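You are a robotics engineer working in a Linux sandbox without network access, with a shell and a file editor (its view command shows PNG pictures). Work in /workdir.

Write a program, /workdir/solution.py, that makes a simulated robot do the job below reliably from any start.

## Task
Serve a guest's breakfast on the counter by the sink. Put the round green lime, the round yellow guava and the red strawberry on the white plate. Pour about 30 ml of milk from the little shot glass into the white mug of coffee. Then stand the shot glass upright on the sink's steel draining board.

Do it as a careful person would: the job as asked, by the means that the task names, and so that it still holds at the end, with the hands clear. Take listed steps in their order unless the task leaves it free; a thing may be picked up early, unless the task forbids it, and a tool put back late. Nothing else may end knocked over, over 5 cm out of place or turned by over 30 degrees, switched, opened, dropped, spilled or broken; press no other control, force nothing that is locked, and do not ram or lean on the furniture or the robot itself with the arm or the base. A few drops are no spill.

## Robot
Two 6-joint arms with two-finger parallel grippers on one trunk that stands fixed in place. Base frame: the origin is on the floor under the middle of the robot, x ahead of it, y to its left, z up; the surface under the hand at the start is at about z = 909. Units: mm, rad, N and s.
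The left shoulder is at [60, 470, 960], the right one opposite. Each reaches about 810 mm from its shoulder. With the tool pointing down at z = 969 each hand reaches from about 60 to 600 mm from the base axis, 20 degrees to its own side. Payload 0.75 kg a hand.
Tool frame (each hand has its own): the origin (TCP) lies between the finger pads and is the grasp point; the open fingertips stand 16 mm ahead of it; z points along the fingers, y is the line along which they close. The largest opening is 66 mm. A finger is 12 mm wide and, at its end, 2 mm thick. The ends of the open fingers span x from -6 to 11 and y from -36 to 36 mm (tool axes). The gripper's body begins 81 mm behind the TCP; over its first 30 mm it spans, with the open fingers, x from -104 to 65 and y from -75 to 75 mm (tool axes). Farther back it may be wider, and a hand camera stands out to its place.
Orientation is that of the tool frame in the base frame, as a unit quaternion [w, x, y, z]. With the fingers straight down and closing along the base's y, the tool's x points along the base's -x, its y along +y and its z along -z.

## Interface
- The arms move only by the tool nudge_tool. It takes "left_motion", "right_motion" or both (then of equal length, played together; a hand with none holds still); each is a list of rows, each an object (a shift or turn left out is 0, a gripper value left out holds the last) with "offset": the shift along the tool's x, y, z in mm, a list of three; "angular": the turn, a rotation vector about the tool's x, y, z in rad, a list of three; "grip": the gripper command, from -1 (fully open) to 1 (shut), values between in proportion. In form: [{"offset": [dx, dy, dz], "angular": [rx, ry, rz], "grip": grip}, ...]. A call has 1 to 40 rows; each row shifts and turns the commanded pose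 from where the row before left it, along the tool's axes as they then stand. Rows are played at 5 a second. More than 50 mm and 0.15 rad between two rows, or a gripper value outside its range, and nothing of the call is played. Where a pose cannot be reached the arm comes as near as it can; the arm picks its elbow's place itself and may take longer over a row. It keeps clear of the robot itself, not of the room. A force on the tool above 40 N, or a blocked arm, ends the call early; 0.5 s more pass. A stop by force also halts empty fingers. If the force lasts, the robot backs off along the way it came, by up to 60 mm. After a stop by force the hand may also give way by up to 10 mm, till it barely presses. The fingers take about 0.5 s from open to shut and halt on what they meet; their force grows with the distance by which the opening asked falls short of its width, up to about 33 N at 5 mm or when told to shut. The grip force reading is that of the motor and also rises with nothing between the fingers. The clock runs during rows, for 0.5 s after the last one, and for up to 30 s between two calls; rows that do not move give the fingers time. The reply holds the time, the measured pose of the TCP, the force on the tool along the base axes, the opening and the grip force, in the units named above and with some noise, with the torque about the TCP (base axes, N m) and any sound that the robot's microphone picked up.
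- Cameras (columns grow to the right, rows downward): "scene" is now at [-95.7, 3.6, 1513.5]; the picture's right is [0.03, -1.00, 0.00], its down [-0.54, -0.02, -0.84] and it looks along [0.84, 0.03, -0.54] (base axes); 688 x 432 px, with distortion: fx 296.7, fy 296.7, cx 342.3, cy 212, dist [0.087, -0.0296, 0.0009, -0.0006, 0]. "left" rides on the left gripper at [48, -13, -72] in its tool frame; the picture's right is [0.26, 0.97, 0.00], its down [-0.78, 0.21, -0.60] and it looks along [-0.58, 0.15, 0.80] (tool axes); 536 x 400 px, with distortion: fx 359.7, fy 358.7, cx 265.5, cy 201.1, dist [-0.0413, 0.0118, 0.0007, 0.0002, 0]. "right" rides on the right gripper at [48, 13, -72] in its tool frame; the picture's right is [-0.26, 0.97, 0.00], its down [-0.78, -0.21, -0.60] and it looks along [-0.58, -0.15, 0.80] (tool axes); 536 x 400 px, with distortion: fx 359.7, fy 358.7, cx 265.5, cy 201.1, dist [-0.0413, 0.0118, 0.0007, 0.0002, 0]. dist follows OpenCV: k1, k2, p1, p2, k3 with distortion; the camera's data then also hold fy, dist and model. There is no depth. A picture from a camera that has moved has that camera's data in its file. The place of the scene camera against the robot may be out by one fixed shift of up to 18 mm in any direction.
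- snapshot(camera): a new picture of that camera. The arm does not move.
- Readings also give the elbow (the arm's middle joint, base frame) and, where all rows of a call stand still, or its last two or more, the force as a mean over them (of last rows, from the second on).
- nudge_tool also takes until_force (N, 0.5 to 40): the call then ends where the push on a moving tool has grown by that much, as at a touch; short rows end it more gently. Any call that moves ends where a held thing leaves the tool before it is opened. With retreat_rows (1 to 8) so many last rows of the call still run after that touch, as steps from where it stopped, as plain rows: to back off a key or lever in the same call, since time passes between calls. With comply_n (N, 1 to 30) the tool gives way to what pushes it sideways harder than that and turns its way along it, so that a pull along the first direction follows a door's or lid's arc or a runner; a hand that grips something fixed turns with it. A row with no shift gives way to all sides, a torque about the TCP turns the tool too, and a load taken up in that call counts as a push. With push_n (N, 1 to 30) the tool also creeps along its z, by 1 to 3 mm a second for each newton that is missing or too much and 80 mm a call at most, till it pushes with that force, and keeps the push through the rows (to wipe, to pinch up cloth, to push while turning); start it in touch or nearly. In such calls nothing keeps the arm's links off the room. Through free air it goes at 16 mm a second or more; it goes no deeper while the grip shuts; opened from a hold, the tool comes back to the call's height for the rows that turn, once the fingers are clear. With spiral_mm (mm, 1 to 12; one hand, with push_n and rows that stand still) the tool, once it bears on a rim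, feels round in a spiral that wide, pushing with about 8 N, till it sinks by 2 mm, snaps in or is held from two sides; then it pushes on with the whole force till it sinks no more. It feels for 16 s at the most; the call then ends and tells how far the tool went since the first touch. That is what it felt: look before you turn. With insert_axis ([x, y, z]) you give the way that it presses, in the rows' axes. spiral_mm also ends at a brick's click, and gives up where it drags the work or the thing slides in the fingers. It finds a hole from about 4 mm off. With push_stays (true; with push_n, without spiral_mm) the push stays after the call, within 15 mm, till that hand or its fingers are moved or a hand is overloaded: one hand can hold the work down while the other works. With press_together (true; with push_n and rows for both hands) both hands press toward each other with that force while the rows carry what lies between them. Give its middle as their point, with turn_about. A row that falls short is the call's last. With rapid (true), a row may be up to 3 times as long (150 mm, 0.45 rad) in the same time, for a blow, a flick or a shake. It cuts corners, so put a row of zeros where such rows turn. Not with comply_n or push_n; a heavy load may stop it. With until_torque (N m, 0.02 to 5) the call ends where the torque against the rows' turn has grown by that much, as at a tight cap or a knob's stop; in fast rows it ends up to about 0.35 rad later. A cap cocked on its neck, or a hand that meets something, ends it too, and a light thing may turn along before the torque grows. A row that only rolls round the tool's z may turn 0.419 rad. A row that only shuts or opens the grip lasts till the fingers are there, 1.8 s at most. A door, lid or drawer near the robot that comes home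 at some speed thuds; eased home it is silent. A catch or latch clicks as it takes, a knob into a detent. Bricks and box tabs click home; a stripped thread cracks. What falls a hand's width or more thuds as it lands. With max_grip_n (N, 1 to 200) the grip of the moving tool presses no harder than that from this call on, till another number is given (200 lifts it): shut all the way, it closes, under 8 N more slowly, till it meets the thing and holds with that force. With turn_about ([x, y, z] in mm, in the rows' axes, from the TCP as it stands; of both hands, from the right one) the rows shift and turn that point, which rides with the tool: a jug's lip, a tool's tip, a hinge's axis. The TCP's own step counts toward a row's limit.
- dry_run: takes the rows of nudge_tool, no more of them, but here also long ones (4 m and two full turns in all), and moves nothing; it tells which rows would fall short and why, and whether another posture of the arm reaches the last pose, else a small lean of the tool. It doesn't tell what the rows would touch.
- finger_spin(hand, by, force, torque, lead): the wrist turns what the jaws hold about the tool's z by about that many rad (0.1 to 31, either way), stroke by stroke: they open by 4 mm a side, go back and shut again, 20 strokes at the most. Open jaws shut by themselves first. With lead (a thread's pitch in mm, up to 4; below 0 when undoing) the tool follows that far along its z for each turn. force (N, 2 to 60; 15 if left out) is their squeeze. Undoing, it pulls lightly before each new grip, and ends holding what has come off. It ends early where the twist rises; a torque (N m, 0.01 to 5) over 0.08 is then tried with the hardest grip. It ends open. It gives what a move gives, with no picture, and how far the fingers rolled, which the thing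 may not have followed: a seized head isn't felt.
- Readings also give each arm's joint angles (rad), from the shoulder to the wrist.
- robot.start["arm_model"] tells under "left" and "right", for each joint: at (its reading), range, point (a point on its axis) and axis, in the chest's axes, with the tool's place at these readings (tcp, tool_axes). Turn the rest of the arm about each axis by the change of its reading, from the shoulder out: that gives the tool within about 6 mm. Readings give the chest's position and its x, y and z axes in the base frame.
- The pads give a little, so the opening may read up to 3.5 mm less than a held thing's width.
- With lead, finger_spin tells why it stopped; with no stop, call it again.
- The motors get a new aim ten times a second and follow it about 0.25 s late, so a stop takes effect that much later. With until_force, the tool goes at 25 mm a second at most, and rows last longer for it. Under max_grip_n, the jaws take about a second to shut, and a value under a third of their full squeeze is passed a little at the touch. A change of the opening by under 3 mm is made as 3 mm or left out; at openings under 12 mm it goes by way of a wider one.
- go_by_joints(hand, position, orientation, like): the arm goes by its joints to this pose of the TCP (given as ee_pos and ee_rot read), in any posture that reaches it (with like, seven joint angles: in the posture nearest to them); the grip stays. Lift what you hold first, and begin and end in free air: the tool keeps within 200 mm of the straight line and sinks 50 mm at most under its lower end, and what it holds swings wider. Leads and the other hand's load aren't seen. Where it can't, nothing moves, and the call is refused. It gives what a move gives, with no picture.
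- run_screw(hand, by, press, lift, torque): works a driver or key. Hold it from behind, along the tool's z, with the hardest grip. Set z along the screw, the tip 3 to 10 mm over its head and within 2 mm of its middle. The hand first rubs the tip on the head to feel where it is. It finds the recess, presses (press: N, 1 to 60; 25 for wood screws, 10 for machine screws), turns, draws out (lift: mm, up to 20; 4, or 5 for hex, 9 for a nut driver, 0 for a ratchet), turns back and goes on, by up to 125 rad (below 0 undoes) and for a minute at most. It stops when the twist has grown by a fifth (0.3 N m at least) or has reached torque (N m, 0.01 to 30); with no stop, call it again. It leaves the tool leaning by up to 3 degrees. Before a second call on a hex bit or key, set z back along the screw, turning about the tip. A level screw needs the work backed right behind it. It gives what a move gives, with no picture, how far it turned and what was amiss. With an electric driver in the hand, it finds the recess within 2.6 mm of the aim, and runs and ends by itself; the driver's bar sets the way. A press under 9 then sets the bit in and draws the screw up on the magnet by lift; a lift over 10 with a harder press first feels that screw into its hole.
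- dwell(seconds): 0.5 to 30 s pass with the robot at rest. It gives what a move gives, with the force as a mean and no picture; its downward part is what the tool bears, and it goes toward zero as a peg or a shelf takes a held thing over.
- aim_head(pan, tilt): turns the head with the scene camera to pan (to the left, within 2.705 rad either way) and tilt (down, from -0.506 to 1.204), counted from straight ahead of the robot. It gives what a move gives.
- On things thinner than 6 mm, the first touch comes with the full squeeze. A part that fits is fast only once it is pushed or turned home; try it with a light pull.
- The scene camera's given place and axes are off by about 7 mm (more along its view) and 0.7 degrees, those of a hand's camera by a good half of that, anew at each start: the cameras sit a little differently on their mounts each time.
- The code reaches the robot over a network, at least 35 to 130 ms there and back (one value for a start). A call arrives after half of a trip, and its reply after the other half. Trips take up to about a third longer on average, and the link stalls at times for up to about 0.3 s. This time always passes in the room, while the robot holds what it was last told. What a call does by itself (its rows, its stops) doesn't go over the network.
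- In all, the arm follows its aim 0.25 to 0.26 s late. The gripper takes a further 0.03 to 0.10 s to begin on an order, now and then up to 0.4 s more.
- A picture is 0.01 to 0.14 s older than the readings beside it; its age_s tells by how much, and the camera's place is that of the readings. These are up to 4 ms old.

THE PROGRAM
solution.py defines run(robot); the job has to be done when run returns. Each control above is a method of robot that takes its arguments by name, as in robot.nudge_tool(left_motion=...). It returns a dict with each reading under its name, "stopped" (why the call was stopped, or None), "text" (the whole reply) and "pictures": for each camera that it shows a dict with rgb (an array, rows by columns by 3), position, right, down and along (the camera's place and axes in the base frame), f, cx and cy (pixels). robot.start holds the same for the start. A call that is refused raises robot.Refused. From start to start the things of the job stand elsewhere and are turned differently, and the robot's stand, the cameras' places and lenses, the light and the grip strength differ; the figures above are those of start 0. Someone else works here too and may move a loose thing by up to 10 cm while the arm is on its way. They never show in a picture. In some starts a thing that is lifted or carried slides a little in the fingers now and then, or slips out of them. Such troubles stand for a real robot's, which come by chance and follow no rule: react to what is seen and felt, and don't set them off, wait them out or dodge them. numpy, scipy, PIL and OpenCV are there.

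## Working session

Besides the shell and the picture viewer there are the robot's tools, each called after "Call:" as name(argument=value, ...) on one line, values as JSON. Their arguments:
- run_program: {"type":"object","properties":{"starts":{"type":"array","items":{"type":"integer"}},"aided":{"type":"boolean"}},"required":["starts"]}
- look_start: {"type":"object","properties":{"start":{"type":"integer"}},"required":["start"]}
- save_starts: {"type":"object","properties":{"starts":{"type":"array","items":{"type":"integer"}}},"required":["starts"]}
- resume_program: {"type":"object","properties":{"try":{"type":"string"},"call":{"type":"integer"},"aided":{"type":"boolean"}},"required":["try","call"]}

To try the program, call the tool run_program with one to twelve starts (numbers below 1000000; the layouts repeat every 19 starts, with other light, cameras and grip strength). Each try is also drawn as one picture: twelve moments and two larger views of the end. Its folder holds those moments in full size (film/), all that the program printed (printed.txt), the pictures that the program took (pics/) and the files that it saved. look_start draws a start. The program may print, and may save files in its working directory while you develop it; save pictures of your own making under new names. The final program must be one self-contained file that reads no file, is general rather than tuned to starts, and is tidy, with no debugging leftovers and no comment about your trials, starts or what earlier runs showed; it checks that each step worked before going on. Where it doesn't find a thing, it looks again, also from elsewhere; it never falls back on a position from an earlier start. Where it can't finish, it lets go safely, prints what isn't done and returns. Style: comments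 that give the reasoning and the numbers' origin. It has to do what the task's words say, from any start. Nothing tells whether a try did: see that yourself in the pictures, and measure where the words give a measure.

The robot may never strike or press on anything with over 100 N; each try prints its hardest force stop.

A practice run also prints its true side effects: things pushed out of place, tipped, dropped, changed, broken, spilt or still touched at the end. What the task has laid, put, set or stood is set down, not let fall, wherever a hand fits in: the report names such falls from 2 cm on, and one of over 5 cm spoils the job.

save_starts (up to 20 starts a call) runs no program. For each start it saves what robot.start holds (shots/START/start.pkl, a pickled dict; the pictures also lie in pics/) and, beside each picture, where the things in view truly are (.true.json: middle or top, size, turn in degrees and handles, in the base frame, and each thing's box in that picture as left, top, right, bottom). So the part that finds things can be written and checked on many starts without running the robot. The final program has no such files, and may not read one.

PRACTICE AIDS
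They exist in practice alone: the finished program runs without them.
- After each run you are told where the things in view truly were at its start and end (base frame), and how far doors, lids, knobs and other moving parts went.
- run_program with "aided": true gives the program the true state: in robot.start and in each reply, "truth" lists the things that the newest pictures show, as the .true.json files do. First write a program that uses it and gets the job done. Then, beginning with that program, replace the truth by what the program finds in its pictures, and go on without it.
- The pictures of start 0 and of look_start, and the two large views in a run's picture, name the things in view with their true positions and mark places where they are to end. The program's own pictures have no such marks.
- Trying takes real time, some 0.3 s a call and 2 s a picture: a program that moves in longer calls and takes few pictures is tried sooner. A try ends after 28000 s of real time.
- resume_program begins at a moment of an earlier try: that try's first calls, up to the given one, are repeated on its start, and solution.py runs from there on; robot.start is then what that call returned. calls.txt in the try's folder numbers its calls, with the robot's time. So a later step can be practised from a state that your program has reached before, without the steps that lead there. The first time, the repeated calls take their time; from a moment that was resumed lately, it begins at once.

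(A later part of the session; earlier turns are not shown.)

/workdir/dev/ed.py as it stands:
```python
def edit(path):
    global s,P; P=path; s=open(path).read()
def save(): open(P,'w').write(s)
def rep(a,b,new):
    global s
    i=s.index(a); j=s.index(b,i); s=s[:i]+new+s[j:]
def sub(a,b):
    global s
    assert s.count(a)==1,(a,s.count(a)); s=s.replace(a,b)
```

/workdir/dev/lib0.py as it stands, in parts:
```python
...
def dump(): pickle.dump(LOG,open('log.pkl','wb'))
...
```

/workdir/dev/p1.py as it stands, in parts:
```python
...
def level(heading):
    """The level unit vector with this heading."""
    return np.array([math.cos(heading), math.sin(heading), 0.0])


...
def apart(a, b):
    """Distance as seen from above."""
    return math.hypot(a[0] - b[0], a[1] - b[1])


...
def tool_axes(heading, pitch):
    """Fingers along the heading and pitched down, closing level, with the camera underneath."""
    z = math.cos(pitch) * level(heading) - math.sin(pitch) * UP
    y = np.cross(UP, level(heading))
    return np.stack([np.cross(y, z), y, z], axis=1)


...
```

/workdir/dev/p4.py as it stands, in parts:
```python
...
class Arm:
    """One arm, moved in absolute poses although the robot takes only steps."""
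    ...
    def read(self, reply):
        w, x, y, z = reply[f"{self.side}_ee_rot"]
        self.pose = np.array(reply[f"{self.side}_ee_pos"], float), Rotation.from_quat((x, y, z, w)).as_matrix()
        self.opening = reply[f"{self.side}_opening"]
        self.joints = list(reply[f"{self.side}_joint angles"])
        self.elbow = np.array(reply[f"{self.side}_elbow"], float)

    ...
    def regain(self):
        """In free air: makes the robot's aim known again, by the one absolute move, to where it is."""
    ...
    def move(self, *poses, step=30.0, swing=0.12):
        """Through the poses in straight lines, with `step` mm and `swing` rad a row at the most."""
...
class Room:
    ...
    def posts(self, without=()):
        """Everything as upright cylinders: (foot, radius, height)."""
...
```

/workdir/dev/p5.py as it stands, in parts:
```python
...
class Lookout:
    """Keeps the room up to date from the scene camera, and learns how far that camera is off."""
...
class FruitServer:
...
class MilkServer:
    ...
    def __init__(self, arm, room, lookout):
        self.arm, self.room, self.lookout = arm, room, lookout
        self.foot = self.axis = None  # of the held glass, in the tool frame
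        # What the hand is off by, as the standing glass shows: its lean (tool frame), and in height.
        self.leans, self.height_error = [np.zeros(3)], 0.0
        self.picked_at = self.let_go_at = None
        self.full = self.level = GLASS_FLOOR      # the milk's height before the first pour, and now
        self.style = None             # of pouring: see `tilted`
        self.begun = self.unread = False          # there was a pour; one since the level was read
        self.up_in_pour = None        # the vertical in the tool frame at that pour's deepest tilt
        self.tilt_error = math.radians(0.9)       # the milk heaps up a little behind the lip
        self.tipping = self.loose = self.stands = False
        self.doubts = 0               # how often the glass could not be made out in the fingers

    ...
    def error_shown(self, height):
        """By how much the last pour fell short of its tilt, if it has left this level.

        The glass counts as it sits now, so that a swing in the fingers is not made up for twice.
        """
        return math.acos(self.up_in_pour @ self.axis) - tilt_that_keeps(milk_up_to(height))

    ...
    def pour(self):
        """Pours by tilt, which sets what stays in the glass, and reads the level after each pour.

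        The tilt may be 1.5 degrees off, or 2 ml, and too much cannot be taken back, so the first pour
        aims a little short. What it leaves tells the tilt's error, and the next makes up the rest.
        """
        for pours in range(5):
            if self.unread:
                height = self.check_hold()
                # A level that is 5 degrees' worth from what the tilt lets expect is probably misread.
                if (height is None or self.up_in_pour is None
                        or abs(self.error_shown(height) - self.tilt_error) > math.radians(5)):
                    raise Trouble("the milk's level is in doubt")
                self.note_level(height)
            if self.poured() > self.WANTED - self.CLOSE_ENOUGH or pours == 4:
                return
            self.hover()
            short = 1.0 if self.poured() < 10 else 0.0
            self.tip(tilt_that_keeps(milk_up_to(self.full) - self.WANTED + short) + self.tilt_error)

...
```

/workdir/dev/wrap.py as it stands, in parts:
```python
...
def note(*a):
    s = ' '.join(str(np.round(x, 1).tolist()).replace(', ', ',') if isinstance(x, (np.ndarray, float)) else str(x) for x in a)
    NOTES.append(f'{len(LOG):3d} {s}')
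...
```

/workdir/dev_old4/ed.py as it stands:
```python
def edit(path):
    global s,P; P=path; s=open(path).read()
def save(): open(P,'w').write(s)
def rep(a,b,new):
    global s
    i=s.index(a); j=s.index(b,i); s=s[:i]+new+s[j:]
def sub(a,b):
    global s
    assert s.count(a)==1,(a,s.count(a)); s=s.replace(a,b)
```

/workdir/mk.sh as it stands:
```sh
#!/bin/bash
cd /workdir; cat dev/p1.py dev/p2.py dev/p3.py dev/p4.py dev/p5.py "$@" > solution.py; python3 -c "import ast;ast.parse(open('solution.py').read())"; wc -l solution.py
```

```bash
cd /workdir && cat > dev/brief.sh <<'E'
#!/bin/bash
# brief notes of a run
for d in runs/$(printf %03d $1)_start${2:-*}; do echo "== $d"; grep -v "see \|scene plate\|scene mug\|survey\|grip right\|sag" $d/notes.txt | awk '/glass err/{if($1==c&&l!="")l=$0; else{if(l!="")print l; l=$0}; c=$1; if(match($0,/level/)){print (f!=""&&fc==$1? f" | ":"") $0; l="";f=""} else {f=$0;fc=$1;l=""}; next}{print}' | sed -e 's/glass err [^|]* tool/gl/g' -e 's/| *[0-9]* gl/|/' -e 's/read-true [^ ]* //' -e 's/ tcp .* off/ off/' -e 's/ tilt [0-9]* |/ |/' | cut -c1-${W:-110}; done
E
dev/brief.sh 33
```

```text
== runs/033_start36
 74 gl o+107 y-8 h-55 sw+3-2 fit 0.82 tilt 0 level 68.75
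 77 gl o+41 y+3 h-26 sw+0-0 fit 0.79 tilt 0 level 69.25
 84 gl o-2 y+1 h+1 sw+2-1 fit 0.78 tilt 0 level 69.5
 85 grip left 0 34.6 off [-0.3,-0.3,-1.6] F [-3.0,5.0,0.0]
 86 grip left 0 34.2 off [-0.8,-0.8,-1.6] F [-9.0,14.0,-0.0]
 88 gl o-2 y+2 h-14 sw+4+1 fit 0.42 | o-5 y+1 h-18 sw+8-1 fit 0.66 tilt 9 level 71.25
 88 PRINT Trying again with the glass: it does not sit in the fingers as it was taken.
 92 gl o-5 y+1 h-19 sw+10-2 fit 0.53 | o-6 y+1 h-18 sw+10-2 fit 0.55 tilt 1 level 70.0
109 grip left 43 42.9 off [0.2,-0.4,-2.2] F [16.0,-21.0,4.0]
116 gl o+103 y-10 h-59 sw+2+0 fit 0.82 tilt 0 level 70.25
118 gl o+44 y+2 h-23 sw-2-0 fit 0.76 tilt 0 level 68.75
125 gl o-2 y+1 h+0 sw+1-0 fit 0.76 tilt 0 level 69.75
126 grip left 0 34.2 off [0.7,0.7,2.7] F [-0.0,1.0,-1.0]
127 grip left 0 33.9 off [0.5,0.6,3.3] F [1.0,1.0,-1.0]
129 gl o-3 y+0 h-4 sw+1-1 fit 0.73 | o-3 y+0 h-3 sw+1-1 fit 0.73 tilt 1 level 69.5
131 gl o-2 y+0 h-4 sw+0-1 fit 0.80 | o-2 y+0 h-4 sw+1-1 fit 0.80 tilt 2 level 70.25
135 LIP along 4.6 across -10.4 up 31.4 tilt read 73.2 true 78
137 tip -28.6 -1 5.0 tilt 73.7 mug err [6.4,0.3]
138 gl o-2 y+0 h-3 sw+4-1 fit 0.75 | o-2 y+0 h-3 sw+4-1 fit 0.75 tilt 5 level 27.25
138 PRINT Trying again with the glass: the milk's level is in doubt.
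142 gl o-2 y+1 h-3 sw+4-1 fit 0.67 | o-2 y+1 h-3 sw+5-1 fit 0.68 tilt 1 level 26.25
150 grip left 42 41.6 off [0.1,-0.7,-3.3] F [2.0,-4.0,7.0]
157 gl o+104 y-10 h-61 sw+2+1 fit 0.78 tilt 0 level 26.25
160 gl o+42 y+3 h-25 sw-3+1 fit 0.70 tilt 0 level 25.75
166 gl o-3 y+0 h-0 sw-1-1 fit 0.67 tilt 0 level 26.0
167 grip left 0 33.9 off [0.8,0.4,0.5] F [-4.0,7.0,0.0]
168 grip left 0 33.3 off [0.8,0.3,0.8] F [2.0,-2.0,-1.0]
170 gl o-4 y+0 h-2 sw+1-1 fit 0.70 | o-4 y+0 h-2 sw+1-1 fit 0.69 tilt 1 level 26.5
173 gl o-2 y+0 h-2 sw+0-1 fit 0.67 | o-2 y+0 h-2 sw+0-1 fit 0.67 tilt 2 level 26.25
181 grip left 41 41.3 off [1.7,1.0,-2.5] F [2.0,1.0,6.0]
184 gl o+69 y-1 h-41 sw-3-2 fit 0.69 tilt 0 level 25.75
187 PRINT Breakfast is served, with 33 ml of milk in the coffee.
== runs/033_start45
 73 gl o+108 y+3 h-62 sw+2-4 fit 0.76 tilt 0 level 69.0
 75 gl o+45 y-3 h-28 sw+1-1 fit 0.78 tilt 0 level 69.5
 77 gl o-0 y-0 h-0 sw+1+0 fit 0.73 tilt 0 level 69.5
 78 grip left 0 35.9 off [0.5,-2.0,0.9] F [-8.0,3.0,0.0]
 79 grip left 0 34.8 off [1.3,-2.0,0.9] F [-5.0,3.0,3.0]
 81 gl o-3 y+1 h-1 sw+1+0 fit 0.74 | o-3 y+1 h-1 sw+0+0 fit 0.73 tilt 0 level 69.5
 83 gl o-3 y+1 h-1 sw+1+0 fit 0.74 | o-3 y+1 h-1 sw+1+0 fit 0.74 tilt 1 level 70.5
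 87 LIP along -1.8 across -4.2 up 26.3 tilt read 73.3 true 77
 89 tip -49.5 1 5.0 tilt 73.9 mug err [3.9,-3.7]
 90 gl o-3 y+1 h-1 sw+1+0 fit 0.74 | o-3 y+1 h-1 sw+1-0 fit 0.74 tilt 2 level 29.25
 93 gl o-2 y+1 h-1 sw+1+0 fit 0.76 | o-2 y+1 h-1 sw+1+0 fit 0.76 tilt 2 level 29.0
 99 grip left 43 42.9 off [1.2,0.5,-1.0] F [-1.0,-1.0,2.0]
102 gl o+69 y-2 h-41 sw+1+0 fit 0.71 tilt 0 level 28.75
105 PRINT Breakfast is served, with 31 ml of milk in the coffee.
== runs/033_start46
 81 gl o+110 y-2 h-60 sw+4-3 fit 0.70 tilt 0 level 68.5
 83 gl o+46 y-1 h-30 sw-1-1 fit 0.70 tilt 0 level 69.5
 86 gl o-2 y+1 h-1 sw-1-0 fit 0.63 tilt 0 level 69.25
 87 grip left 0 33.6 off [2.0,-1.5,0.1] F [3.0,-2.0,6.0]
 88 grip left 0 33.4 off [2.0,-1.6,0.1] F [-8.0,5.0,1.0]
 90 gl o-4 y+1 h-1 sw+1+0 fit 0.61 | o-4 y+1 h-1 sw+1+0 fit 0.62 tilt 1 level 70.25
 97 gl o-4 y+1 h-1 sw+1+0 fit 0.60 | o-4 y+1 h-1 sw+1+0 fit 0.60 tilt 1 level 70.0
101 LIP along 0.0 across -2.2 up 28.9 tilt read 73.8 true 77
103 tip -40.8 1 5.0 tilt 74.0 mug err [0.8,-3.9]
104 gl o-6 y+1 h-2 sw+0+0 fit 0.66 | o-6 y+1 h-2 sw+0+0 fit 0.66 tilt 2 level 30.75
107 gl o-4 y+0 h-2 sw+1+1 fit 0.66 | o-4 y+0 h-2 sw+1+1 fit 0.66 tilt 1 level 29.5
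113 grip left 41 41.2 off [-1.5,-0.1,-2.8] F [-0.0,-0.0,6.0]
116 gl o+65 y-4 h-40 sw+1+1 fit 0.62 tilt 0 level 29.0
119 PRINT Breakfast is served, with 31 ml of milk in the coffee.
== runs/033_start49
 66 gl o+112 y-5 h-58 sw+3+1 fit 0.77 tilt 0 level 69.25
 68 gl o+41 y+6 h-29 sw+1-1 fit 0.80 tilt 0 level 69.25
 70 gl o+0 y+1 h-2 sw+2-1 fit 0.82 tilt 0 level 69.5
 71 grip left 0 35.2 off [1.4,-0.0,1.0] F [-6.0,6.0,1.0]
 72 grip left 0 34.8 off [1.3,-0.3,1.0] F [-5.0,5.0,1.0]
 74 gl o-1 y-1 h-2 sw+1-0 fit 0.70 | o-1 y-1 h-2 sw+1-1 fit 0.70 tilt 0 level 69.5
 77 gl o-1 y-0 h-2 sw-1+0 fit 0.65 | o-1 y-0 h-2 sw-1+0 fit 0.65 tilt 1 level 68.5
 81 LIP along 1.7 across -5.8 up 27.1 tilt read 73.7 true 75
 83 tip -53.0 1 5.0 tilt 74.0 mug err [-1.0,3.6]
 84 gl o-1 y-0 h-3 sw+1-1 fit 0.72 | o-2 y-0 h-3 sw+1-1 fit 0.72 tilt 1 level 31.25
 87 gl o-1 y-0 h-3 sw+1-1 fit 0.70 | o-1 y-0 h-3 sw+1-1 fit 0.70 tilt 2 level 31.0
 93 grip left 42 42.4 off [0.7,1.9,-2.5] F [-1.0,0.0,6.0]
 96 gl o+66 y+2 h-43 sw+0-2 fit 0.67 tilt 0 level 30.75
 99 PRINT Breakfast is served, with 29 ml of milk in the coffee.
```

```bash
cd /workdir && python3 - <<'E'
exec(open('dev/ed.py').read())
edit('dev/p5.py')
sub('''        self.tilt_error = math.radians(0.9)       # the milk heaps up a little behind the lip
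''','''        self.tilt_error = 0.0         # by how much a pour falls short of its tilt
''')
sub('''                # A level that is 5 degrees' worth from what the tilt lets expect is probably misread.
                if (height is None or self.up_in_pour is None
                        or abs(self.error_shown(height) - self.tilt_error) > math.radians(5)):
''','''                # A level that is 6 degrees' worth above what the tilt lets expect is probably misread.
                if (height is None or self.up_in_pour is None
                        or self.error_shown(height) - self.tilt_error > math.radians(6)):
''')
save()
E
cat > dev/x_move.py <<'E'

# ===== emulated mover: the survey reports a thing where it "was" =====
_rng = None; _left = ['lime', 'plate', 'strawberry', 'glass', 'mug']
def _fake(room, name):
    r = {'mug': 45, 'glass': 20, 'plate': 95}.get(name, 22); b = room.at['board']
    for _ in range(500):
        p = room.at[name] + _rng.uniform(50, 100) * level(_rng.uniform(0, 7))
        hot = p[0] + r > b[0] + 55 and b[1] - 800 - r < p[1] < b[1] - 355 + r
        if p[0] - r > b[0] - 165 and not hot and p[0] < b[0] + 100 and all(apart(p, f) > r + rr + 10 for f, rr, h in room.posts([name])):
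            note('FAKE', name, p - room.at[name]); room.at[name] = p; return
_pick = FruitServer.pick
def _p(s, name):
    global _rng
    _rng = _rng or np.random.default_rng(int(abs(s.room.at['plate'][0]) * 100))
    if name in _left: _left.remove(name); _fake(s.room, name)
    elif name == 'guava' and 'plate' in _left:
        _left.remove('plate'); _fake(s.room, 'plate')
        if 'lime' in s.room.at: pass
    _pick(s, name)
FruitServer.pick = _p
_survey = Lookout.survey
def _s(s, *wanted):
    _survey(s, *wanted)
    if 'mug' in wanted:
        for n in ('glass', 'mug'):
            if n in _left: _left.remove(n); _fake(s.room, n); break
Lookout.survey = _s
E
./mk.sh dev/wrap.py dev/x_move.py
```

```text
1732 solution.py
```

Call:
run_program(starts=[50,51,52,53], aided=true)

```text
start 50: the program ran to its end; ended at 174 s after 144 calls; force stops 0; side effects: none; picture: runs/034_start50/film.png
truly, at the start (base frame, mm): strawberry middle [318.0, -584.0, 937.0], turned -131.0 degrees; side plate top [390.0, -200.0, 931.0], turned -90.0 degrees; guava middle [450.0, -425.0, 946.0], turned 67.0 degrees; lime middle [331.0, -346.0, 944.0], turned 46.0 degrees; shot glass middle [330.0, 35.0, 963.0], turned -37.0 degrees; coffee mug middle [456.0, 0.0, 967.0], turned 72.0 degrees; draining board top [460.0, 235.0, 923.0], turned -90.0 degrees; side plate middle [390.0, -200.0, 935.0], turned -90.0 degrees; small plate dial middle [522.0, -255.0, 974.0], turned to 0.0 degrees (shut 0.0, open 240.0); large plate dial middle [522.0, -465.0, 974.0], turned to 0.0 degrees (shut 0.0, open 240.0); lid middle [555.0, 147.0, 1158.0], turned -115.0 degrees; water bottle middle [555.0, 147.0, 1043.0], turned -115.0 degrees; hot plate middle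 [640.0, -350.0, 957.0], turned -90.0 degrees; tap spout middle [737.0, 496.0, 1097.0], turned to 0.0 degrees (shut -60.0, open 45.0); lid middle [562.0, 72.0, 1158.0], turned -85.0 degrees
truly, at the end (base frame, mm): strawberry middle [364.0, -213.0, 945.0], turned -155.0 degrees; side plate top [390.0, -200.0, 931.0], turned -90.0 degrees; guava middle [421.0, -209.0, 954.0], turned 97.0 degrees; lime middle [389.0, -156.0, 952.0], turned 52.0 degrees; shot glass middle [464.0, 239.0, 963.0], turned -42.0 degrees; coffee mug middle [456.0, 0.0, 967.0], turned 72.0 degrees; draining board top [460.0, 235.0, 923.0], turned -90.0 degrees; large plate dial middle [522.0, -465.0, 974.0], turned to 0.0 degrees (shut 0.0, open 240.0); sponge middle [400.0, -690.0, 939.0]; small plate dial middle [522.0, -255.0, 974.0], turned to 0.0 degrees (shut 0.0, open 240.0); hot plate plug middle [530.0, -647.0, 940.0], turned 104.0 degrees; side plate middle [390.0, -200.0, 935.0], turned -90.0 degrees; lid middle [555.0, 147.0, 1158.0], turned -115.0 degrees; hot plate middle [640.0, -350.0, 957.0], turned -90.0 degrees; water bottle middle [555.0, 147.0, 1043.0], turned -115.0 degrees; tap spout middle [737.0, 496.0, 1097.0], turned to 0.0 degrees (shut -60.0, open 45.0)
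truly, parts that move: small plate dial turns from 0 (shut) to 240 (open) degrees: 0 at the start, 0 to 0 on the way, 0 at the end; large plate dial turns from 0 (shut) to 240 (open) degrees: 0 at the start, 0 to 0 on the way, 0 at the end; tap spout turns from -60 (shut) to 45 (open) degrees: 0 at the start, 0 to 0 on the way, 0 at the end; coffee maker lid turns from 0 (shut) to 88 (open) degrees: -0 at the start, -0 to -0 on the way, -0 at the end
Trying again with the glass: it is not where it was.
Breakfast is served, with 31 ml of milk in the coffee.

start 51: the program ran to its end; ended at 188 s after 151 calls; force stops 0; side effects: none; picture: runs/034_start51/film.png
truly, at the start (base frame, mm): strawberry middle [488.0, -359.0, 937.0], turned 100.0 degrees; side plate top [540.0, -100.0, 931.0], turned -90.0 degrees; guava middle [575.0, -273.0, 946.0], turned 10.0 degrees; lime middle [467.0, -245.0, 944.0], turned -129.0 degrees; shot glass middle [578.0, 185.0, 963.0], turned -71.0 degrees; coffee mug middle [543.0, 81.0, 967.0], turned -156.0 degrees; draining board top [610.0, 335.0, 923.0], turned -90.0 degrees; sponge middle [550.0, -590.0, 939.0]; large plate dial middle [672.0, -365.0, 974.0], turned to 0.0 degrees (shut 0.0, open 240.0); hot plate plug middle [680.0, -546.0, 940.0], turned 104.0 degrees
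truly, at the end (base frame, mm): strawberry middle [512.0, -104.0, 945.0], turned 26.0 degrees; side plate top [540.0, -100.0, 931.0], turned -90.0 degrees; guava middle [541.0, -132.0, 954.0], turned 39.0 degrees; lime middle [529.0, -67.0, 951.0], turned -92.0 degrees; shot glass middle [616.0, 338.0, 963.0], turned -55.0 degrees; coffee mug middle [543.0, 81.0, 967.0], turned -156.0 degrees; draining board top [610.0, 335.0, 923.0], turned -90.0 degrees; sponge middle [550.0, -590.0, 939.0]; large plate dial middle [672.0, -365.0, 974.0], turned to 0.0 degrees (shut 0.0, open 240.0)
truly, parts that move: large plate dial turns from 0 (shut) to 240 (open) degrees: 0 at the start, 0 to 0 on the way, 0 at the end; small plate dial turns from 0 (shut) to 240 (open) degrees: 0 at the start, 0 to 0 on the way, 0 at the end; coffee maker lid turns from 0 (shut) to 88 (open) degrees: -0 at the start, -0 to -0 on the way, -0 at the end; tap spout turns from -60 (shut) to 45 (open) degrees: 0 at the start, 0 to 0 on the way, 0 at the end; cold tap turns from 0 (shut) to 120 (open) degrees: 0 at the start, 0 to 0 on the way, 0 at the end
Looking for the lime again: it is not where it was.
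Looking for the strawberry again: it is not where it was.
Trying again with the glass: it is not where it was.
Breakfast is served, with 29 ml of milk in the coffee.

start 52: the program ran to its end; ended at 168 s after 137 calls; force stops 0; side effects: none; picture: runs/034_start52/film.png
truly, at the start (base frame, mm): strawberry middle [562.0, -436.0, 937.0], turned 62.0 degrees; side plate top [519.0, -96.0, 931.0], turned -98.0 degrees; guava middle [526.0, -243.0, 946.0], turned 4.0 degrees; lime middle [574.0, -354.0, 944.0], turned -142.0 degrees; shot glass middle [614.0, 179.0, 963.0], turned -126.0 degrees; coffee mug middle [491.0, 98.0, 967.0], turned -110.0 degrees; draining board top [610.0, 335.0, 923.0], turned -90.0 degrees; sponge middle [550.0, -590.0, 939.0]; large plate dial middle [672.0, -365.0, 974.0], turned to 0.0 degrees (shut 0.0, open 240.0); hot plate plug middle [680.0, -546.0, 940.0], turned 104.0 degrees
truly, at the end (base frame, mm): strawberry middle [505.0, -114.0, 947.0], turned 62.0 degrees; side plate top [519.0, -96.0, 931.0], turned -98.0 degrees; guava middle [555.0, -99.0, 953.0], turned -2.0 degrees; lime middle [520.0, -74.0, 952.0], turned -77.0 degrees; shot glass middle [626.0, 333.0, 963.0], turned -80.0 degrees; coffee mug middle [491.0, 98.0, 967.0], turned -110.0 degrees; draining board top [610.0, 335.0, 923.0], turned -90.0 degrees; sponge middle [550.0, -590.0, 939.0]; large plate dial middle [672.0, -365.0, 974.0], turned to 0.0 degrees (shut 0.0, open 240.0)
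truly, parts that move: large plate dial turns from 0 (shut) to 240 (open) degrees: 0 at the start, 0 to 0 on the way, 0 at the end; small plate dial turns from 0 (shut) to 240 (open) degrees: 0 at the start, 0 to 0 on the way, 0 at the end; coffee maker lid turns from 0 (shut) to 88 (open) degrees: -0 at the start, -0 to -0 on the way, -0 at the end; tap spout turns from -60 (shut) to 45 (open) degrees: 0 at the start, 0 to 0 on the way, 0 at the end
Trying again with the glass: it is not where it was.
Breakfast is served, with 30 ml of milk in the coffee.

start 53: the program ran to its end; ended at 169 s after 129 calls; force stops 0; side effects: none; picture: runs/034_start53/film.png
truly, at the start (base frame, mm): strawberry middle [361.0, -433.0, 937.0], turned 66.0 degrees; side plate top [357.0, -66.0, 931.0], turned -90.0 degrees; guava middle [465.0, -454.0, 946.0], turned -105.0 degrees; lime middle [360.0, -304.0, 944.0], turned 85.0 degrees; shot glass middle [349.0, 73.0, 963.0], turned 159.0 degrees; coffee mug middle [435.0, 110.0, 967.0], turned -96.0 degrees; draining board top [460.0, 285.0, 923.0], turned -90.0 degrees; side plate middle [357.0, -66.0, 935.0], turned -90.0 degrees; small plate dial middle [522.0, -205.0, 974.0], turned to 0.0 degrees (shut 0.0, open 240.0); lid middle [555.0, 197.0, 1158.0], turned -115.0 degrees; water bottle middle [555.0, 197.0, 1043.0], turned -115.0 degrees; large plate dial middle [522.0, -415.0, 974.0], turned to 0.0 degrees (shut 0.0, open 240.0); lid middle [562.0, 122.0, 1158.0], turned -85.0 degrees; tap spout middle [737.0, 546.0, 1097.0], turned to 0.0 degrees (shut -60.0, open 45.0)
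truly, at the end (base frame, mm): strawberry middle [327.0, -68.0, 945.0], turned 27.0 degrees; side plate top [357.0, -67.0, 931.0], turned -90.0 degrees; guava middle [374.0, -92.0, 954.0], turned -57.0 degrees; lime middle [357.0, -39.0, 952.0], turned 86.0 degrees; shot glass middle [465.0, 283.0, 963.0], turned -172.0 degrees; coffee mug middle [435.0, 110.0, 967.0], turned -96.0 degrees; draining board top [460.0, 285.0, 923.0], turned -90.0 degrees; large plate dial middle [522.0, -415.0, 974.0], turned to 0.0 degrees (shut 0.0, open 240.0); sponge middle [400.0, -640.0, 939.0]; hot plate plug middle [530.0, -597.0, 940.0], turned 104.0 degrees; lid middle [555.0, 197.0, 1158.0], turned -115.0 degrees; small plate dial middle [522.0, -205.0, 974.0], turned to 0.0 degrees (shut 0.0, open 240.0); water bottle middle [555.0, 197.0, 1043.0], turned -115.0 degrees; hot plate middle [640.0, -300.0, 957.0], turned -90.0 degrees; lid middle [562.0, 122.0, 1158.0], turned -85.0 degrees
truly, parts that move: small plate dial turns from 0 (shut) to 240 (open) degrees: 0 at the start, 0 to 0 on the way, 0 at the end; large plate dial turns from 0 (shut) to 240 (open) degrees: 0 at the start, 0 to 0 on the way, 0 at the end; tap spout turns from -60 (shut) to 45 (open) degrees: 0 at the start, 0 to 0 on the way, 0 at the end; coffee maker lid turns from 0 (shut) to 88 (open) degrees: -0 at the start, -0 to -0 on the way, -0 at the end
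Looking for the lime again: it is not where it was.
Looking for the strawberry again: it is not where it was.
Trying again with the glass: it is not where it was.
Breakfast is served, with 31 ml of milk in the coffee.
```

```bash
cd /workdir && for s in 50 51 52 53; do echo == $s; grep "FAKE\|PRINT\|scene\|LIP\|tip\|MOVED\|TEXT" runs/034_start$s/notes.txt | sed -e 's/read-true [^ ]* //' | cut -c1-100; done
```

```text
== 50
  5 FAKE lime [49.9,-38.8,0.0]
 19 scene plate [3.0,11.3]
 32 FAKE plate [5.9,-94.2,0.0]
 49 scene plate [5.2,2.7]
 51 scene plate [5.2,4.0]
 53 scene plate [4.8,6.3]
 61 FAKE strawberry [6.6,-53.1,0.0]
 71 scene plate [5.5,5.2]
 81 FAKE glass [7.2,59.1,0.0]
 83 PRINT Trying again with the glass: it is not where it was.
 88 FAKE mug [7.3,55.6,0.0]
106 scene mug [0.0,1.0]
110 scene mug [0.0,1.0]
113 LIP along 8.2 across -4.2 up 26.8 tilt read 72.7 true 74
115 tip -51.3 -1 5.0 tilt 73.5 mug err [0.0,1.0]
121 scene mug [2.5,0.2]
124 LIP along 9.5 across -3.5 up 25.6 tilt read 74.3 true 77
126 tip -51.3 -1 5.0 tilt 75.0 mug err [0.0,1.0]
144 PRINT Breakfast is served, with 31 ml of milk in the coffee.
== 51
  4 FAKE lime [5.5,-53.4,0.0]
  6 PRINT Looking for the lime again: it is not where it was.
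 27 scene plate [-1.1,0.2]
 49 scene plate [1.5,4.5]
 58 FAKE strawberry [92.2,15.8,0.0]
 60 PRINT Looking for the strawberry again: it is not where it was.
 79 scene plate [2.9,3.5]
 89 FAKE glass [9.2,61.4,0.0]
 91 PRINT Trying again with the glass: it is not where it was.
 96 FAKE mug [59.3,3.8,0.0]
115 scene mug [-1.4,3.0]
119 scene mug [1.1,3.8]
122 LIP along 7.1 across 2.4 up 26.4 tilt read 73.2 true 74
124 tip -37.2 1 5.0 tilt 73.8 mug err [-1.4,3.0]
130 scene mug [0.3,3.8]
133 LIP along 8.1 across 2.2 up 30.0 tilt read 75.1 true 76
135 tip -37.2 1 5.0 tilt 75.6 mug err [-1.4,3.0]
151 PRINT Breakfast is served, with 29 ml of milk in the coffee.
== 52
  4 FAKE lime [-53.5,33.3,0.0]
 18 scene plate [18.3,-1.5]
 41 scene plate [14.1,-1.5]
 49 FAKE strawberry [-56.5,25.2,0.0]
 68 scene plate [13.9,-4.0]
 85 FAKE glass [-39.7,63.0,0.0]
 87 PRINT Trying again with the glass: it is not where it was.
 94 FAKE mug [6.4,74.6,0.0]
112 scene mug [-0.3,-5.8]
116 scene mug [3.8,-3.3]
119 LIP along 0.6 across 5.9 up 25.5 tilt read 73.1 true 76
121 tip -39.5 1 5.0 tilt 73.5 mug err [-0.3,-5.8]
137 PRINT Breakfast is served, with 30 ml of milk in the coffee.
== 53
  5 FAKE lime [50.2,-12.6,0.0]
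  7 PRINT Looking for the lime again: it is not where it was.
 23 scene plate [-2.3,-7.5]
 46 scene plate [-2.8,4.3]
 56 FAKE strawberry [-5.4,80.8,0.0]
 58 PRINT Looking for the strawberry again: it is not where it was.
 74 scene plate [-5.5,0.7]
 84 FAKE glass [-22.9,52.4,0.0]
 86 PRINT Trying again with the glass: it is not where it was.
 91 FAKE mug [14.9,90.4,0.0]
104 scene mug [1.4,-0.7]
107 scene mug [1.4,-0.7]
110 LIP along 5.3 across -4.4 up 30.9 tilt read 72.6 true 76
112 tip -42.1 -1 5.0 tilt 73.0 mug err [1.4,-0.7]
129 PRINT Breakfast is served, with 31 ml of milk in the coffee.
```

View /workdir/runs/034_start53/film.png

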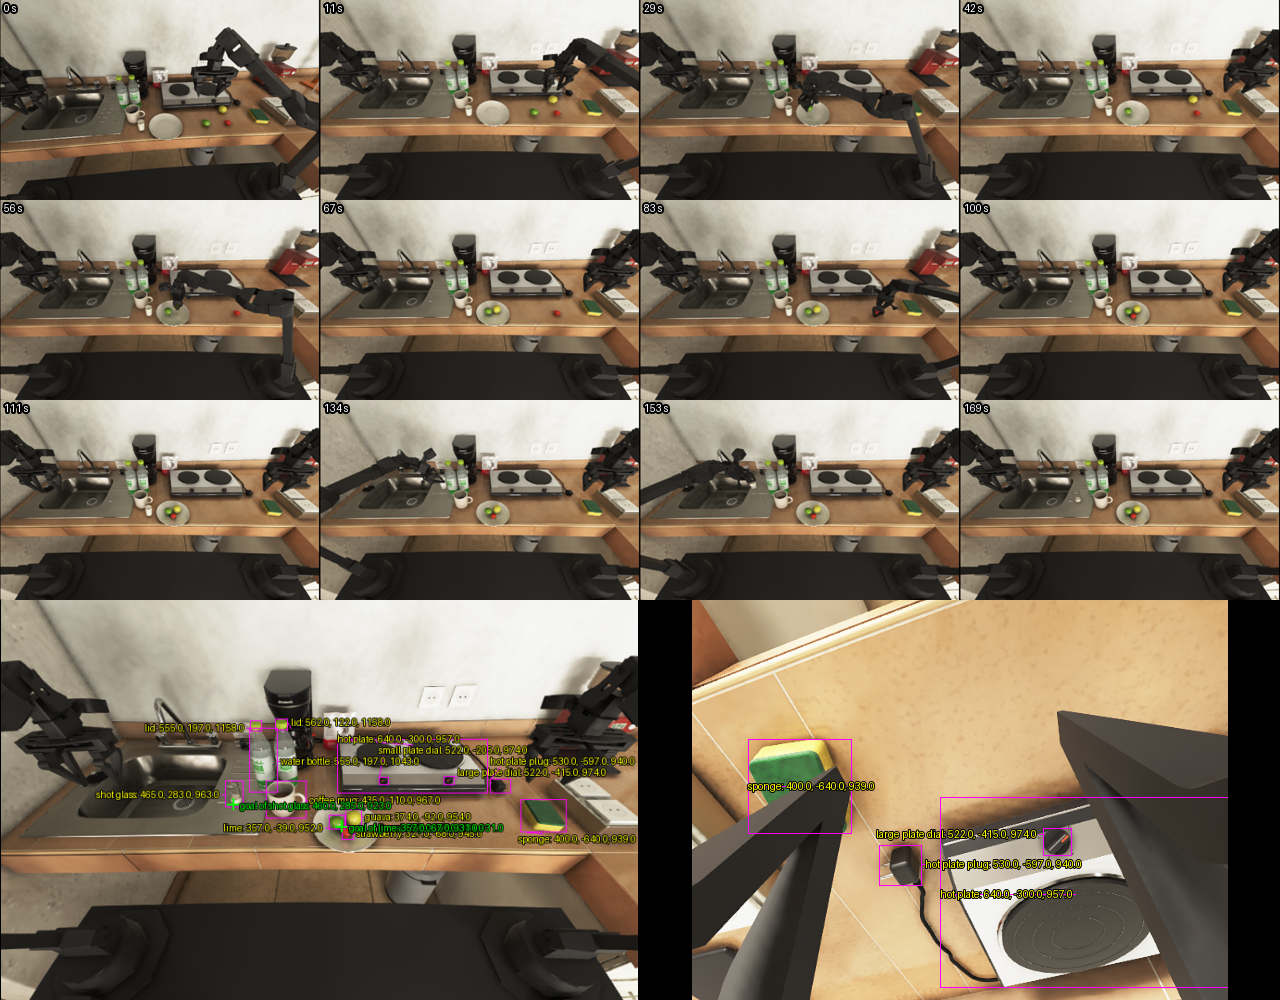

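```bash
cd /workdir && cat > dev/x_side.py <<'E'

import pickle
def run(robot):
    left = Arm(robot, "left"); out = []
    left.move(left.home); left.regain()
    for pos, heading in (((330, 470, 1170), -1.1), ((420, 430, 1170), -1.35), ((260, 330, 1200), -0.7)):
        left.move((np.array(pos, float), tool_axes(heading, math.pi / 2)), step=45.0)
        r = robot.snapshot(camera="left")
        out.append((r["pictures"]["left"], left.pose, left.white))
    pickle.dump((out, robot.start["truth"]), open("side.pkl", "wb"))
E
./mk.sh dev/x_side.py
```

```text
1641 solution.py
```

Call:
run_program(starts=[36,44,45,46,40,52,53,42], aided=true)

```text
start 36: the program ran to its end; ended at 8 s after 8 calls; force stops 0; side effects: none; picture: runs/035_start36/film.png
truly, at the start (base frame, mm): strawberry middle [556.0, -436.0, 937.0], turned -57.0 degrees; side plate top [531.0, -60.0, 931.0], turned 180.0 degrees; guava middle [568.0, -276.0, 946.0], turned 44.0 degrees; lime middle [490.0, -340.0, 944.0], turned 161.0 degrees; shot glass middle [500.0, 100.0, 963.0], turned -8.0 degrees; coffee mug middle [554.0, 215.0, 967.0], turned 92.0 degrees; draining board top [610.0, 335.0, 923.0], turned -90.0 degrees; sponge middle [550.0, -590.0, 939.0]; large plate dial middle [672.0, -365.0, 974.0], turned to 0.0 degrees (shut 0.0, open 240.0); hot plate plug middle [680.0, -546.0, 940.0], turned 104.0 degrees
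truly, at the end (base frame, mm): strawberry middle [556.0, -436.0, 937.0], turned -57.0 degrees; side plate top [531.0, -60.0, 931.0], turned 180.0 degrees; guava middle [568.0, -276.0, 946.0], turned 44.0 degrees; lime middle [490.0, -340.0, 944.0], turned 161.0 degrees; shot glass middle [500.0, 100.0, 963.0], turned -8.0 degrees; coffee mug middle [554.0, 215.0, 967.0], turned 92.0 degrees; draining board top [610.0, 335.0, 923.0], turned -90.0 degrees; sponge middle [550.0, -590.0, 939.0]; large plate dial middle [672.0, -365.0, 974.0], turned to 0.0 degrees (shut 0.0, open 240.0); hot plate plug middle [680.0, -546.0, 940.0], turned 104.0 degrees
truly, parts that move: large plate dial turns from 0 (shut) to 240 (open) degrees: 0 at the start, 0 to 0 on the way, 0 at the end

start 44: the program ran to its end; ended at 8 s after 8 calls; force stops 0; side effects: none; picture: runs/035_start44/film.png
truly, at the start (base frame, mm): strawberry middle [449.0, -466.0, 937.0], turned 76.0 degrees; side plate top [440.0, -200.0, 931.0], turned -90.0 degrees; guava middle [455.0, -370.0, 946.0], turned -88.0 degrees; lime middle [383.0, -389.0, 944.0], turned 27.0 degrees; shot glass middle [383.0, 10.0, 963.0], turned -47.0 degrees; coffee mug middle [511.0, -47.0, 967.0], turned 1.0 degrees; draining board top [510.0, 235.0, 923.0], turned -90.0 degrees; side plate middle [440.0, -200.0, 935.0], turned -90.0 degrees; small plate dial middle [572.0, -255.0, 974.0], turned to 0.0 degrees (shut 0.0, open 240.0); large plate dial middle [572.0, -465.0, 974.0], turned to 0.0 degrees (shut 0.0, open 240.0); lid middle [605.0, 147.0, 1158.0], turned -115.0 degrees
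truly, at the end (base frame, mm): strawberry middle [449.0, -466.0, 937.0], turned 76.0 degrees; side plate top [440.0, -200.0, 931.0], turned -90.0 degrees; guava middle [455.0, -370.0, 946.0], turned -88.0 degrees; lime middle [383.0, -389.0, 944.0], turned 27.0 degrees; shot glass middle [383.0, 10.0, 963.0], turned -47.0 degrees; coffee mug middle [511.0, -47.0, 967.0], turned 1.0 degrees; draining board top [510.0, 235.0, 923.0], turned -90.0 degrees; side plate middle [440.0, -200.0, 935.0], turned -90.0 degrees; small plate dial middle [572.0, -255.0, 974.0], turned to 0.0 degrees (shut 0.0, open 240.0); lid middle [605.0, 147.0, 1158.0], turned -115.0 degrees; large plate dial middle [572.0, -465.0, 974.0], turned to 0.0 degrees (shut 0.0, open 240.0); water bottle middle [605.0, 147.0, 1043.0], turned -115.0 degrees; lid middle [612.0, 72.0, 1158.0], turned -85.0 degrees
truly, parts that move: small plate dial turns from 0 (shut) to 240 (open) degrees: 0 at the start, 0 to 0 on the way, 0 at the end; large plate dial turns from 0 (shut) to 240 (open) degrees: 0 at the start, 0 to 0 on the way, 0 at the end; tap spout turns from -60 (shut) to 45 (open) degrees: 0 at the start, 0 to 0 on the way, 0 at the end

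start 45: the program ran to its end; ended at 7 s after 8 calls; force stops 0; side effects: none; picture: runs/035_start45/film.png
truly, at the start (base frame, mm): strawberry middle [360.0, -437.0, 937.0], turned 15.0 degrees; side plate top [390.0, -100.0, 931.0], turned -90.0 degrees; guava middle [382.0, -342.0, 946.0], turned -14.0 degrees; lime middle [387.0, -244.0, 944.0], turned -153.0 degrees; shot glass middle [420.0, 208.0, 963.0], turned -85.0 degrees; coffee mug middle [374.0, 94.0, 967.0], turned -64.0 degrees; draining board top [460.0, 335.0, 923.0], turned -90.0 degrees; side plate middle [390.0, -100.0, 935.0], turned -90.0 degrees; lid middle [555.0, 247.0, 1158.0], turned -115.0 degrees; small plate dial middle [522.0, -155.0, 974.0], turned to 0.0 degrees (shut 0.0, open 240.0); water bottle middle [555.0, 247.0, 1043.0], turned -115.0 degrees; large plate dial middle [522.0, -365.0, 974.0], turned to 0.0 degrees (shut 0.0, open 240.0); lid middle [562.0, 172.0, 1158.0], turned -85.0 degrees; water bottle middle [562.0, 172.0, 1043.0], turned -85.0 degrees
truly, at the end (base frame, mm): strawberry middle [360.0, -437.0, 937.0], turned 15.0 degrees; side plate top [390.0, -100.0, 931.0], turned -90.0 degrees; guava middle [382.0, -342.0, 946.0], turned -14.0 degrees; lime middle [387.0, -244.0, 944.0], turned -153.0 degrees; shot glass middle [420.0, 208.0, 963.0], turned -85.0 degrees; coffee mug middle [374.0, 94.0, 967.0], turned -64.0 degrees; draining board top [460.0, 335.0, 923.0], turned -90.0 degrees; lid middle [555.0, 247.0, 1158.0], turned -115.0 degrees; side plate middle [390.0, -100.0, 935.0], turned -90.0 degrees; lid middle [562.0, 172.0, 1158.0], turned -85.0 degrees; small plate dial middle [522.0, -155.0, 974.0], turned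 to 0.0 degrees (shut 0.0, open 240.0); water bottle middle [555.0, 247.0, 1043.0], turned -115.0 degrees; large plate dial middle [522.0, -365.0, 974.0], turned to 0.0 degrees (shut 0.0, open 240.0); water bottle middle [562.0, 172.0, 1043.0], turned -85.0 degrees
truly, parts that move: small plate dial turns from 0 (shut) to 240 (open) degrees: 0 at the start, 0 to 0 on the way, 0 at the end; large plate dial turns from 0 (shut) to 240 (open) degrees: 0 at the start, 0 to 0 on the way, 0 at the end; tap spout turns from -60 (shut) to 45 (open) degrees: 0 at the start, 0 to 0 on the way, 0 at the end

start 46: the program ran to its end; ended at 8 s after 8 calls; force stops 0; side effects: none; picture: runs/035_start46/film.png
truly, at the start (base frame, mm): strawberry middle [477.0, -478.0, 937.0], turned -69.0 degrees; side plate top [533.0, -112.0, 931.0], turned 4.0 degrees; guava middle [609.0, -328.0, 946.0], turned -125.0 degrees; lime middle [495.0, -280.0, 944.0], turned -14.0 degrees; shot glass middle [594.0, 164.0, 963.0], turned -51.0 degrees; coffee mug middle [567.0, 54.0, 967.0], turned 6.0 degrees; draining board top [610.0, 335.0, 923.0], turned -90.0 degrees; side plate middle [533.0, -112.0, 935.0], turned 4.0 degrees
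truly, at the end (base frame, mm): strawberry middle [477.0, -478.0, 937.0], turned -69.0 degrees; side plate top [533.0, -112.0, 931.0], turned 4.0 degrees; guava middle [609.0, -328.0, 946.0], turned -125.0 degrees; lime middle [495.0, -280.0, 944.0], turned -14.0 degrees; shot glass middle [594.0, 164.0, 963.0], turned -51.0 degrees; coffee mug middle [567.0, 54.0, 967.0], turned 6.0 degrees; draining board top [610.0, 335.0, 923.0], turned -90.0 degrees; side plate middle [533.0, -112.0, 935.0], turned 4.0 degrees

start 40: the program ran to its end; ended at 7 s after 8 calls; force stops 0; side effects: none; picture: runs/035_start40/film.png
truly, at the start (base frame, mm): strawberry middle [358.0, -430.0, 937.0], turned 17.0 degrees; side plate top [390.0, -150.0, 931.0], turned -90.0 degrees; guava middle [452.0, -381.0, 946.0], turned 106.0 degrees; lime middle [336.0, -358.0, 944.0], turned -40.0 degrees; shot glass middle [320.0, 84.0, 963.0], turned 0.0 degrees; coffee mug middle [443.0, 50.0, 967.0], turned 104.0 degrees; draining board top [460.0, 285.0, 923.0], turned -90.0 degrees; side plate middle [390.0, -150.0, 935.0], turned -90.0 degrees; large plate dial middle [522.0, -415.0, 974.0], turned to 0.0 degrees (shut 0.0, open 240.0); small plate dial middle [522.0, -205.0, 974.0], turned to 0.0 degrees (shut 0.0, open 240.0); lid middle [555.0, 197.0, 1158.0], turned -115.0 degrees; water bottle middle [555.0, 197.0, 1043.0], turned -115.0 degrees; lid middle [562.0, 122.0, 1158.0], turned -85.0 degrees; hot plate middle [640.0, -300.0, 957.0], turned -90.0 degrees; tap spout middle [737.0, 546.0, 1097.0], turned to 0.0 degrees (shut -60.0, open 45.0); sponge middle [400.0, -640.0, 939.0]
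truly, at the end (base frame, mm): strawberry middle [358.0, -430.0, 937.0], turned 17.0 degrees; side plate top [390.0, -150.0, 931.0], turned -90.0 degrees; guava middle [452.0, -381.0, 946.0], turned 106.0 degrees; lime middle [336.0, -358.0, 944.0], turned -40.0 degrees; shot glass middle [320.0, 84.0, 963.0], turned 0.0 degrees; coffee mug middle [443.0, 50.0, 967.0], turned 104.0 degrees; draining board top [460.0, 285.0, 923.0], turned -90.0 degrees; lid middle [555.0, 197.0, 1158.0], turned -115.0 degrees; side plate middle [390.0, -150.0, 935.0], turned -90.0 degrees; large plate dial middle [522.0, -415.0, 974.0], turned to 0.0 degrees (shut 0.0, open 240.0); small plate dial middle [522.0, -205.0, 974.0], turned to 0.0 degrees (shut 0.0, open 240.0); water bottle middle [555.0, 197.0, 1043.0], turned -115.0 degrees; lid middle [562.0, 122.0, 1158.0], turned -85.0 degrees; water bottle middle [562.0, 122.0, 1043.0], turned -85.0 degrees; hot plate middle [640.0, -300.0, 957.0], turned -90.0 degrees; sponge middle [400.0, -640.0, 939.0]
truly, parts that move: large plate dial turns from 0 (shut) to 240 (open) degrees: 0 at the start, 0 to 0 on the way, 0 at the end; small plate dial turns from 0 (shut) to 240 (open) degrees: 0 at the start, 0 to 0 on the way, 0 at the end; tap spout turns from -60 (shut) to 45 (open) degrees: 0 at the start, 0 to 0 on the way, 0 at the end; cold tap turns from 0 (shut) to 120 (open) degrees: 0 at the start, 0 to 0 on the way, 0 at the end

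start 52: the program ran to its end; ended at 8 s after 8 calls; force stops 0; side effects: none; picture: runs/035_start52/film.png
truly, at the start (base frame, mm): strawberry middle [562.0, -436.0, 937.0], turned 62.0 degrees; side plate top [519.0, -96.0, 931.0], turned -98.0 degrees; guava middle [526.0, -243.0, 946.0], turned 4.0 degrees; lime middle [574.0, -354.0, 944.0], turned -142.0 degrees; shot glass middle [614.0, 179.0, 963.0], turned -126.0 degrees; coffee mug middle [491.0, 98.0, 967.0], turned -110.0 degrees; draining board top [610.0, 335.0, 923.0], turned -90.0 degrees; sponge middle [550.0, -590.0, 939.0]; large plate dial middle [672.0, -365.0, 974.0], turned to 0.0 degrees (shut 0.0, open 240.0); hot plate plug middle [680.0, -546.0, 940.0], turned 104.0 degrees
truly, at the end (base frame, mm): strawberry middle [562.0, -436.0, 937.0], turned 62.0 degrees; side plate top [519.0, -96.0, 931.0], turned -98.0 degrees; guava middle [526.0, -243.0, 946.0], turned 4.0 degrees; lime middle [574.0, -354.0, 944.0], turned -142.0 degrees; shot glass middle [614.0, 179.0, 963.0], turned -126.0 degrees; coffee mug middle [491.0, 98.0, 967.0], turned -110.0 degrees; draining board top [610.0, 335.0, 923.0], turned -90.0 degrees; sponge middle [550.0, -590.0, 939.0]; large plate dial middle [672.0, -365.0, 974.0], turned to 0.0 degrees (shut 0.0, open 240.0); hot plate plug middle [680.0, -546.0, 940.0], turned 104.0 degrees
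truly, parts that move: large plate dial turns from 0 (shut) to 240 (open) degrees: 0 at the start, 0 to 0 on the way, 0 at the end

start 53: the program ran to its end; ended at 8 s after 8 calls; force stops 0; side effects: none; picture: runs/035_start53/film.png
truly, at the start (base frame, mm): strawberry middle [361.0, -433.0, 937.0], turned 66.0 degrees; side plate top [357.0, -66.0, 931.0], turned -90.0 degrees; guava middle [465.0, -454.0, 946.0], turned -105.0 degrees; lime middle [360.0, -304.0, 944.0], turned 85.0 degrees; shot glass middle [349.0, 73.0, 963.0], turned 159.0 degrees; coffee mug middle [435.0, 110.0, 967.0], turned -96.0 degrees; draining board top [460.0, 285.0, 923.0], turned -90.0 degrees; side plate middle [357.0, -66.0, 935.0], turned -90.0 degrees; small plate dial middle [522.0, -205.0, 974.0], turned to 0.0 degrees (shut 0.0, open 240.0); lid middle [555.0, 197.0, 1158.0], turned -115.0 degrees; water bottle middle [555.0, 197.0, 1043.0], turned -115.0 degrees; large plate dial middle [522.0, -415.0, 974.0], turned to 0.0 degrees (shut 0.0, open 240.0); lid middle [562.0, 122.0, 1158.0], turned -85.0 degrees; tap spout middle [737.0, 546.0, 1097.0], turned to 0.0 degrees (shut -60.0, open 45.0)
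truly, at the end (base frame, mm): strawberry middle [361.0, -433.0, 937.0], turned 66.0 degrees; side plate top [357.0, -66.0, 931.0], turned -90.0 degrees; guava middle [465.0, -454.0, 946.0], turned -105.0 degrees; lime middle [360.0, -304.0, 944.0], turned 85.0 degrees; shot glass middle [349.0, 73.0, 963.0], turned 159.0 degrees; coffee mug middle [435.0, 110.0, 967.0], turned -96.0 degrees; draining board top [460.0, 285.0, 923.0], turned -90.0 degrees; lid middle [555.0, 197.0, 1158.0], turned -115.0 degrees; side plate middle [357.0, -66.0, 935.0], turned -90.0 degrees; small plate dial middle [522.0, -205.0, 974.0], turned to 0.0 degrees (shut 0.0, open 240.0); water bottle middle [555.0, 197.0, 1043.0], turned -115.0 degrees; lid middle [562.0, 122.0, 1158.0], turned -85.0 degrees; large plate dial middle [522.0, -415.0, 974.0], turned to 0.0 degrees (shut 0.0, open 240.0); water bottle middle [562.0, 122.0, 1043.0], turned -85.0 degrees
truly, parts that move: small plate dial turns from 0 (shut) to 240 (open) degrees: 0 at the start, 0 to 0 on the way, 0 at the end; large plate dial turns from 0 (shut) to 240 (open) degrees: 0 at the start, 0 to 0 on the way, 0 at the end; tap spout turns from -60 (shut) to 45 (open) degrees: 0 at the start, 0 to 0 on the way, 0 at the end; cold tap turns from 0 (shut) to 120 (open) degrees: 0 at the start, 0 to 0 on the way, 0 at the end

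start 42: the program ran to its end; ended at 7 s after 8 calls; force stops 0; side effects: none; picture: runs/035_start42/film.png
truly, at the start (base frame, mm): strawberry middle [362.0, -557.0, 937.0], turned -91.0 degrees; side plate top [440.0, -200.0, 931.0], turned -90.0 degrees; guava middle [451.0, -359.0, 946.0], turned 97.0 degrees; lime middle [375.0, -372.0, 944.0], turned 173.0 degrees; shot glass middle [389.0, 77.0, 963.0], turned -12.0 degrees; coffee mug middle [432.0, -26.0, 967.0], turned -81.0 degrees; draining board top [510.0, 235.0, 923.0], turned -90.0 degrees; side plate middle [440.0, -200.0, 935.0], turned -90.0 degrees; small plate dial middle [572.0, -255.0, 974.0], turned to 0.0 degrees (shut 0.0, open 240.0); large plate dial middle [572.0, -465.0, 974.0], turned to 0.0 degrees (shut 0.0, open 240.0); lid middle [605.0, 147.0, 1158.0], turned -115.0 degrees
truly, at the end (base frame, mm): strawberry middle [362.0, -557.0, 937.0], turned -91.0 degrees; side plate top [440.0, -200.0, 931.0], turned -90.0 degrees; guava middle [451.0, -359.0, 946.0], turned 97.0 degrees; lime middle [375.0, -372.0, 944.0], turned 173.0 degrees; shot glass middle [389.0, 77.0, 963.0], turned -12.0 degrees; coffee mug middle [432.0, -26.0, 967.0], turned -81.0 degrees; draining board top [510.0, 235.0, 923.0], turned -90.0 degrees; side plate middle [440.0, -200.0, 935.0], turned -90.0 degrees; lid middle [605.0, 147.0, 1158.0], turned -115.0 degrees; small plate dial middle [572.0, -255.0, 974.0], turned to 0.0 degrees (shut 0.0, open 240.0); large plate dial middle [572.0, -465.0, 974.0], turned to 0.0 degrees (shut 0.0, open 240.0); water bottle middle [605.0, 147.0, 1043.0], turned -115.0 degrees; lid middle [612.0, 72.0, 1158.0], turned -85.0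 degrees
truly, parts that move: small plate dial turns from 0 (shut) to 240 (open) degrees: 0 at the start, 0 to 0 on the way, 0 at the end; large plate dial turns from 0 (shut) to 240 (open) degrees: 0 at the start, 0 to 0 on the way, 0 at the end; tap spout turns from -60 (shut) to 45 (open) degrees: 0 at the start, 0 to 0 on the way, 0 at the end
```

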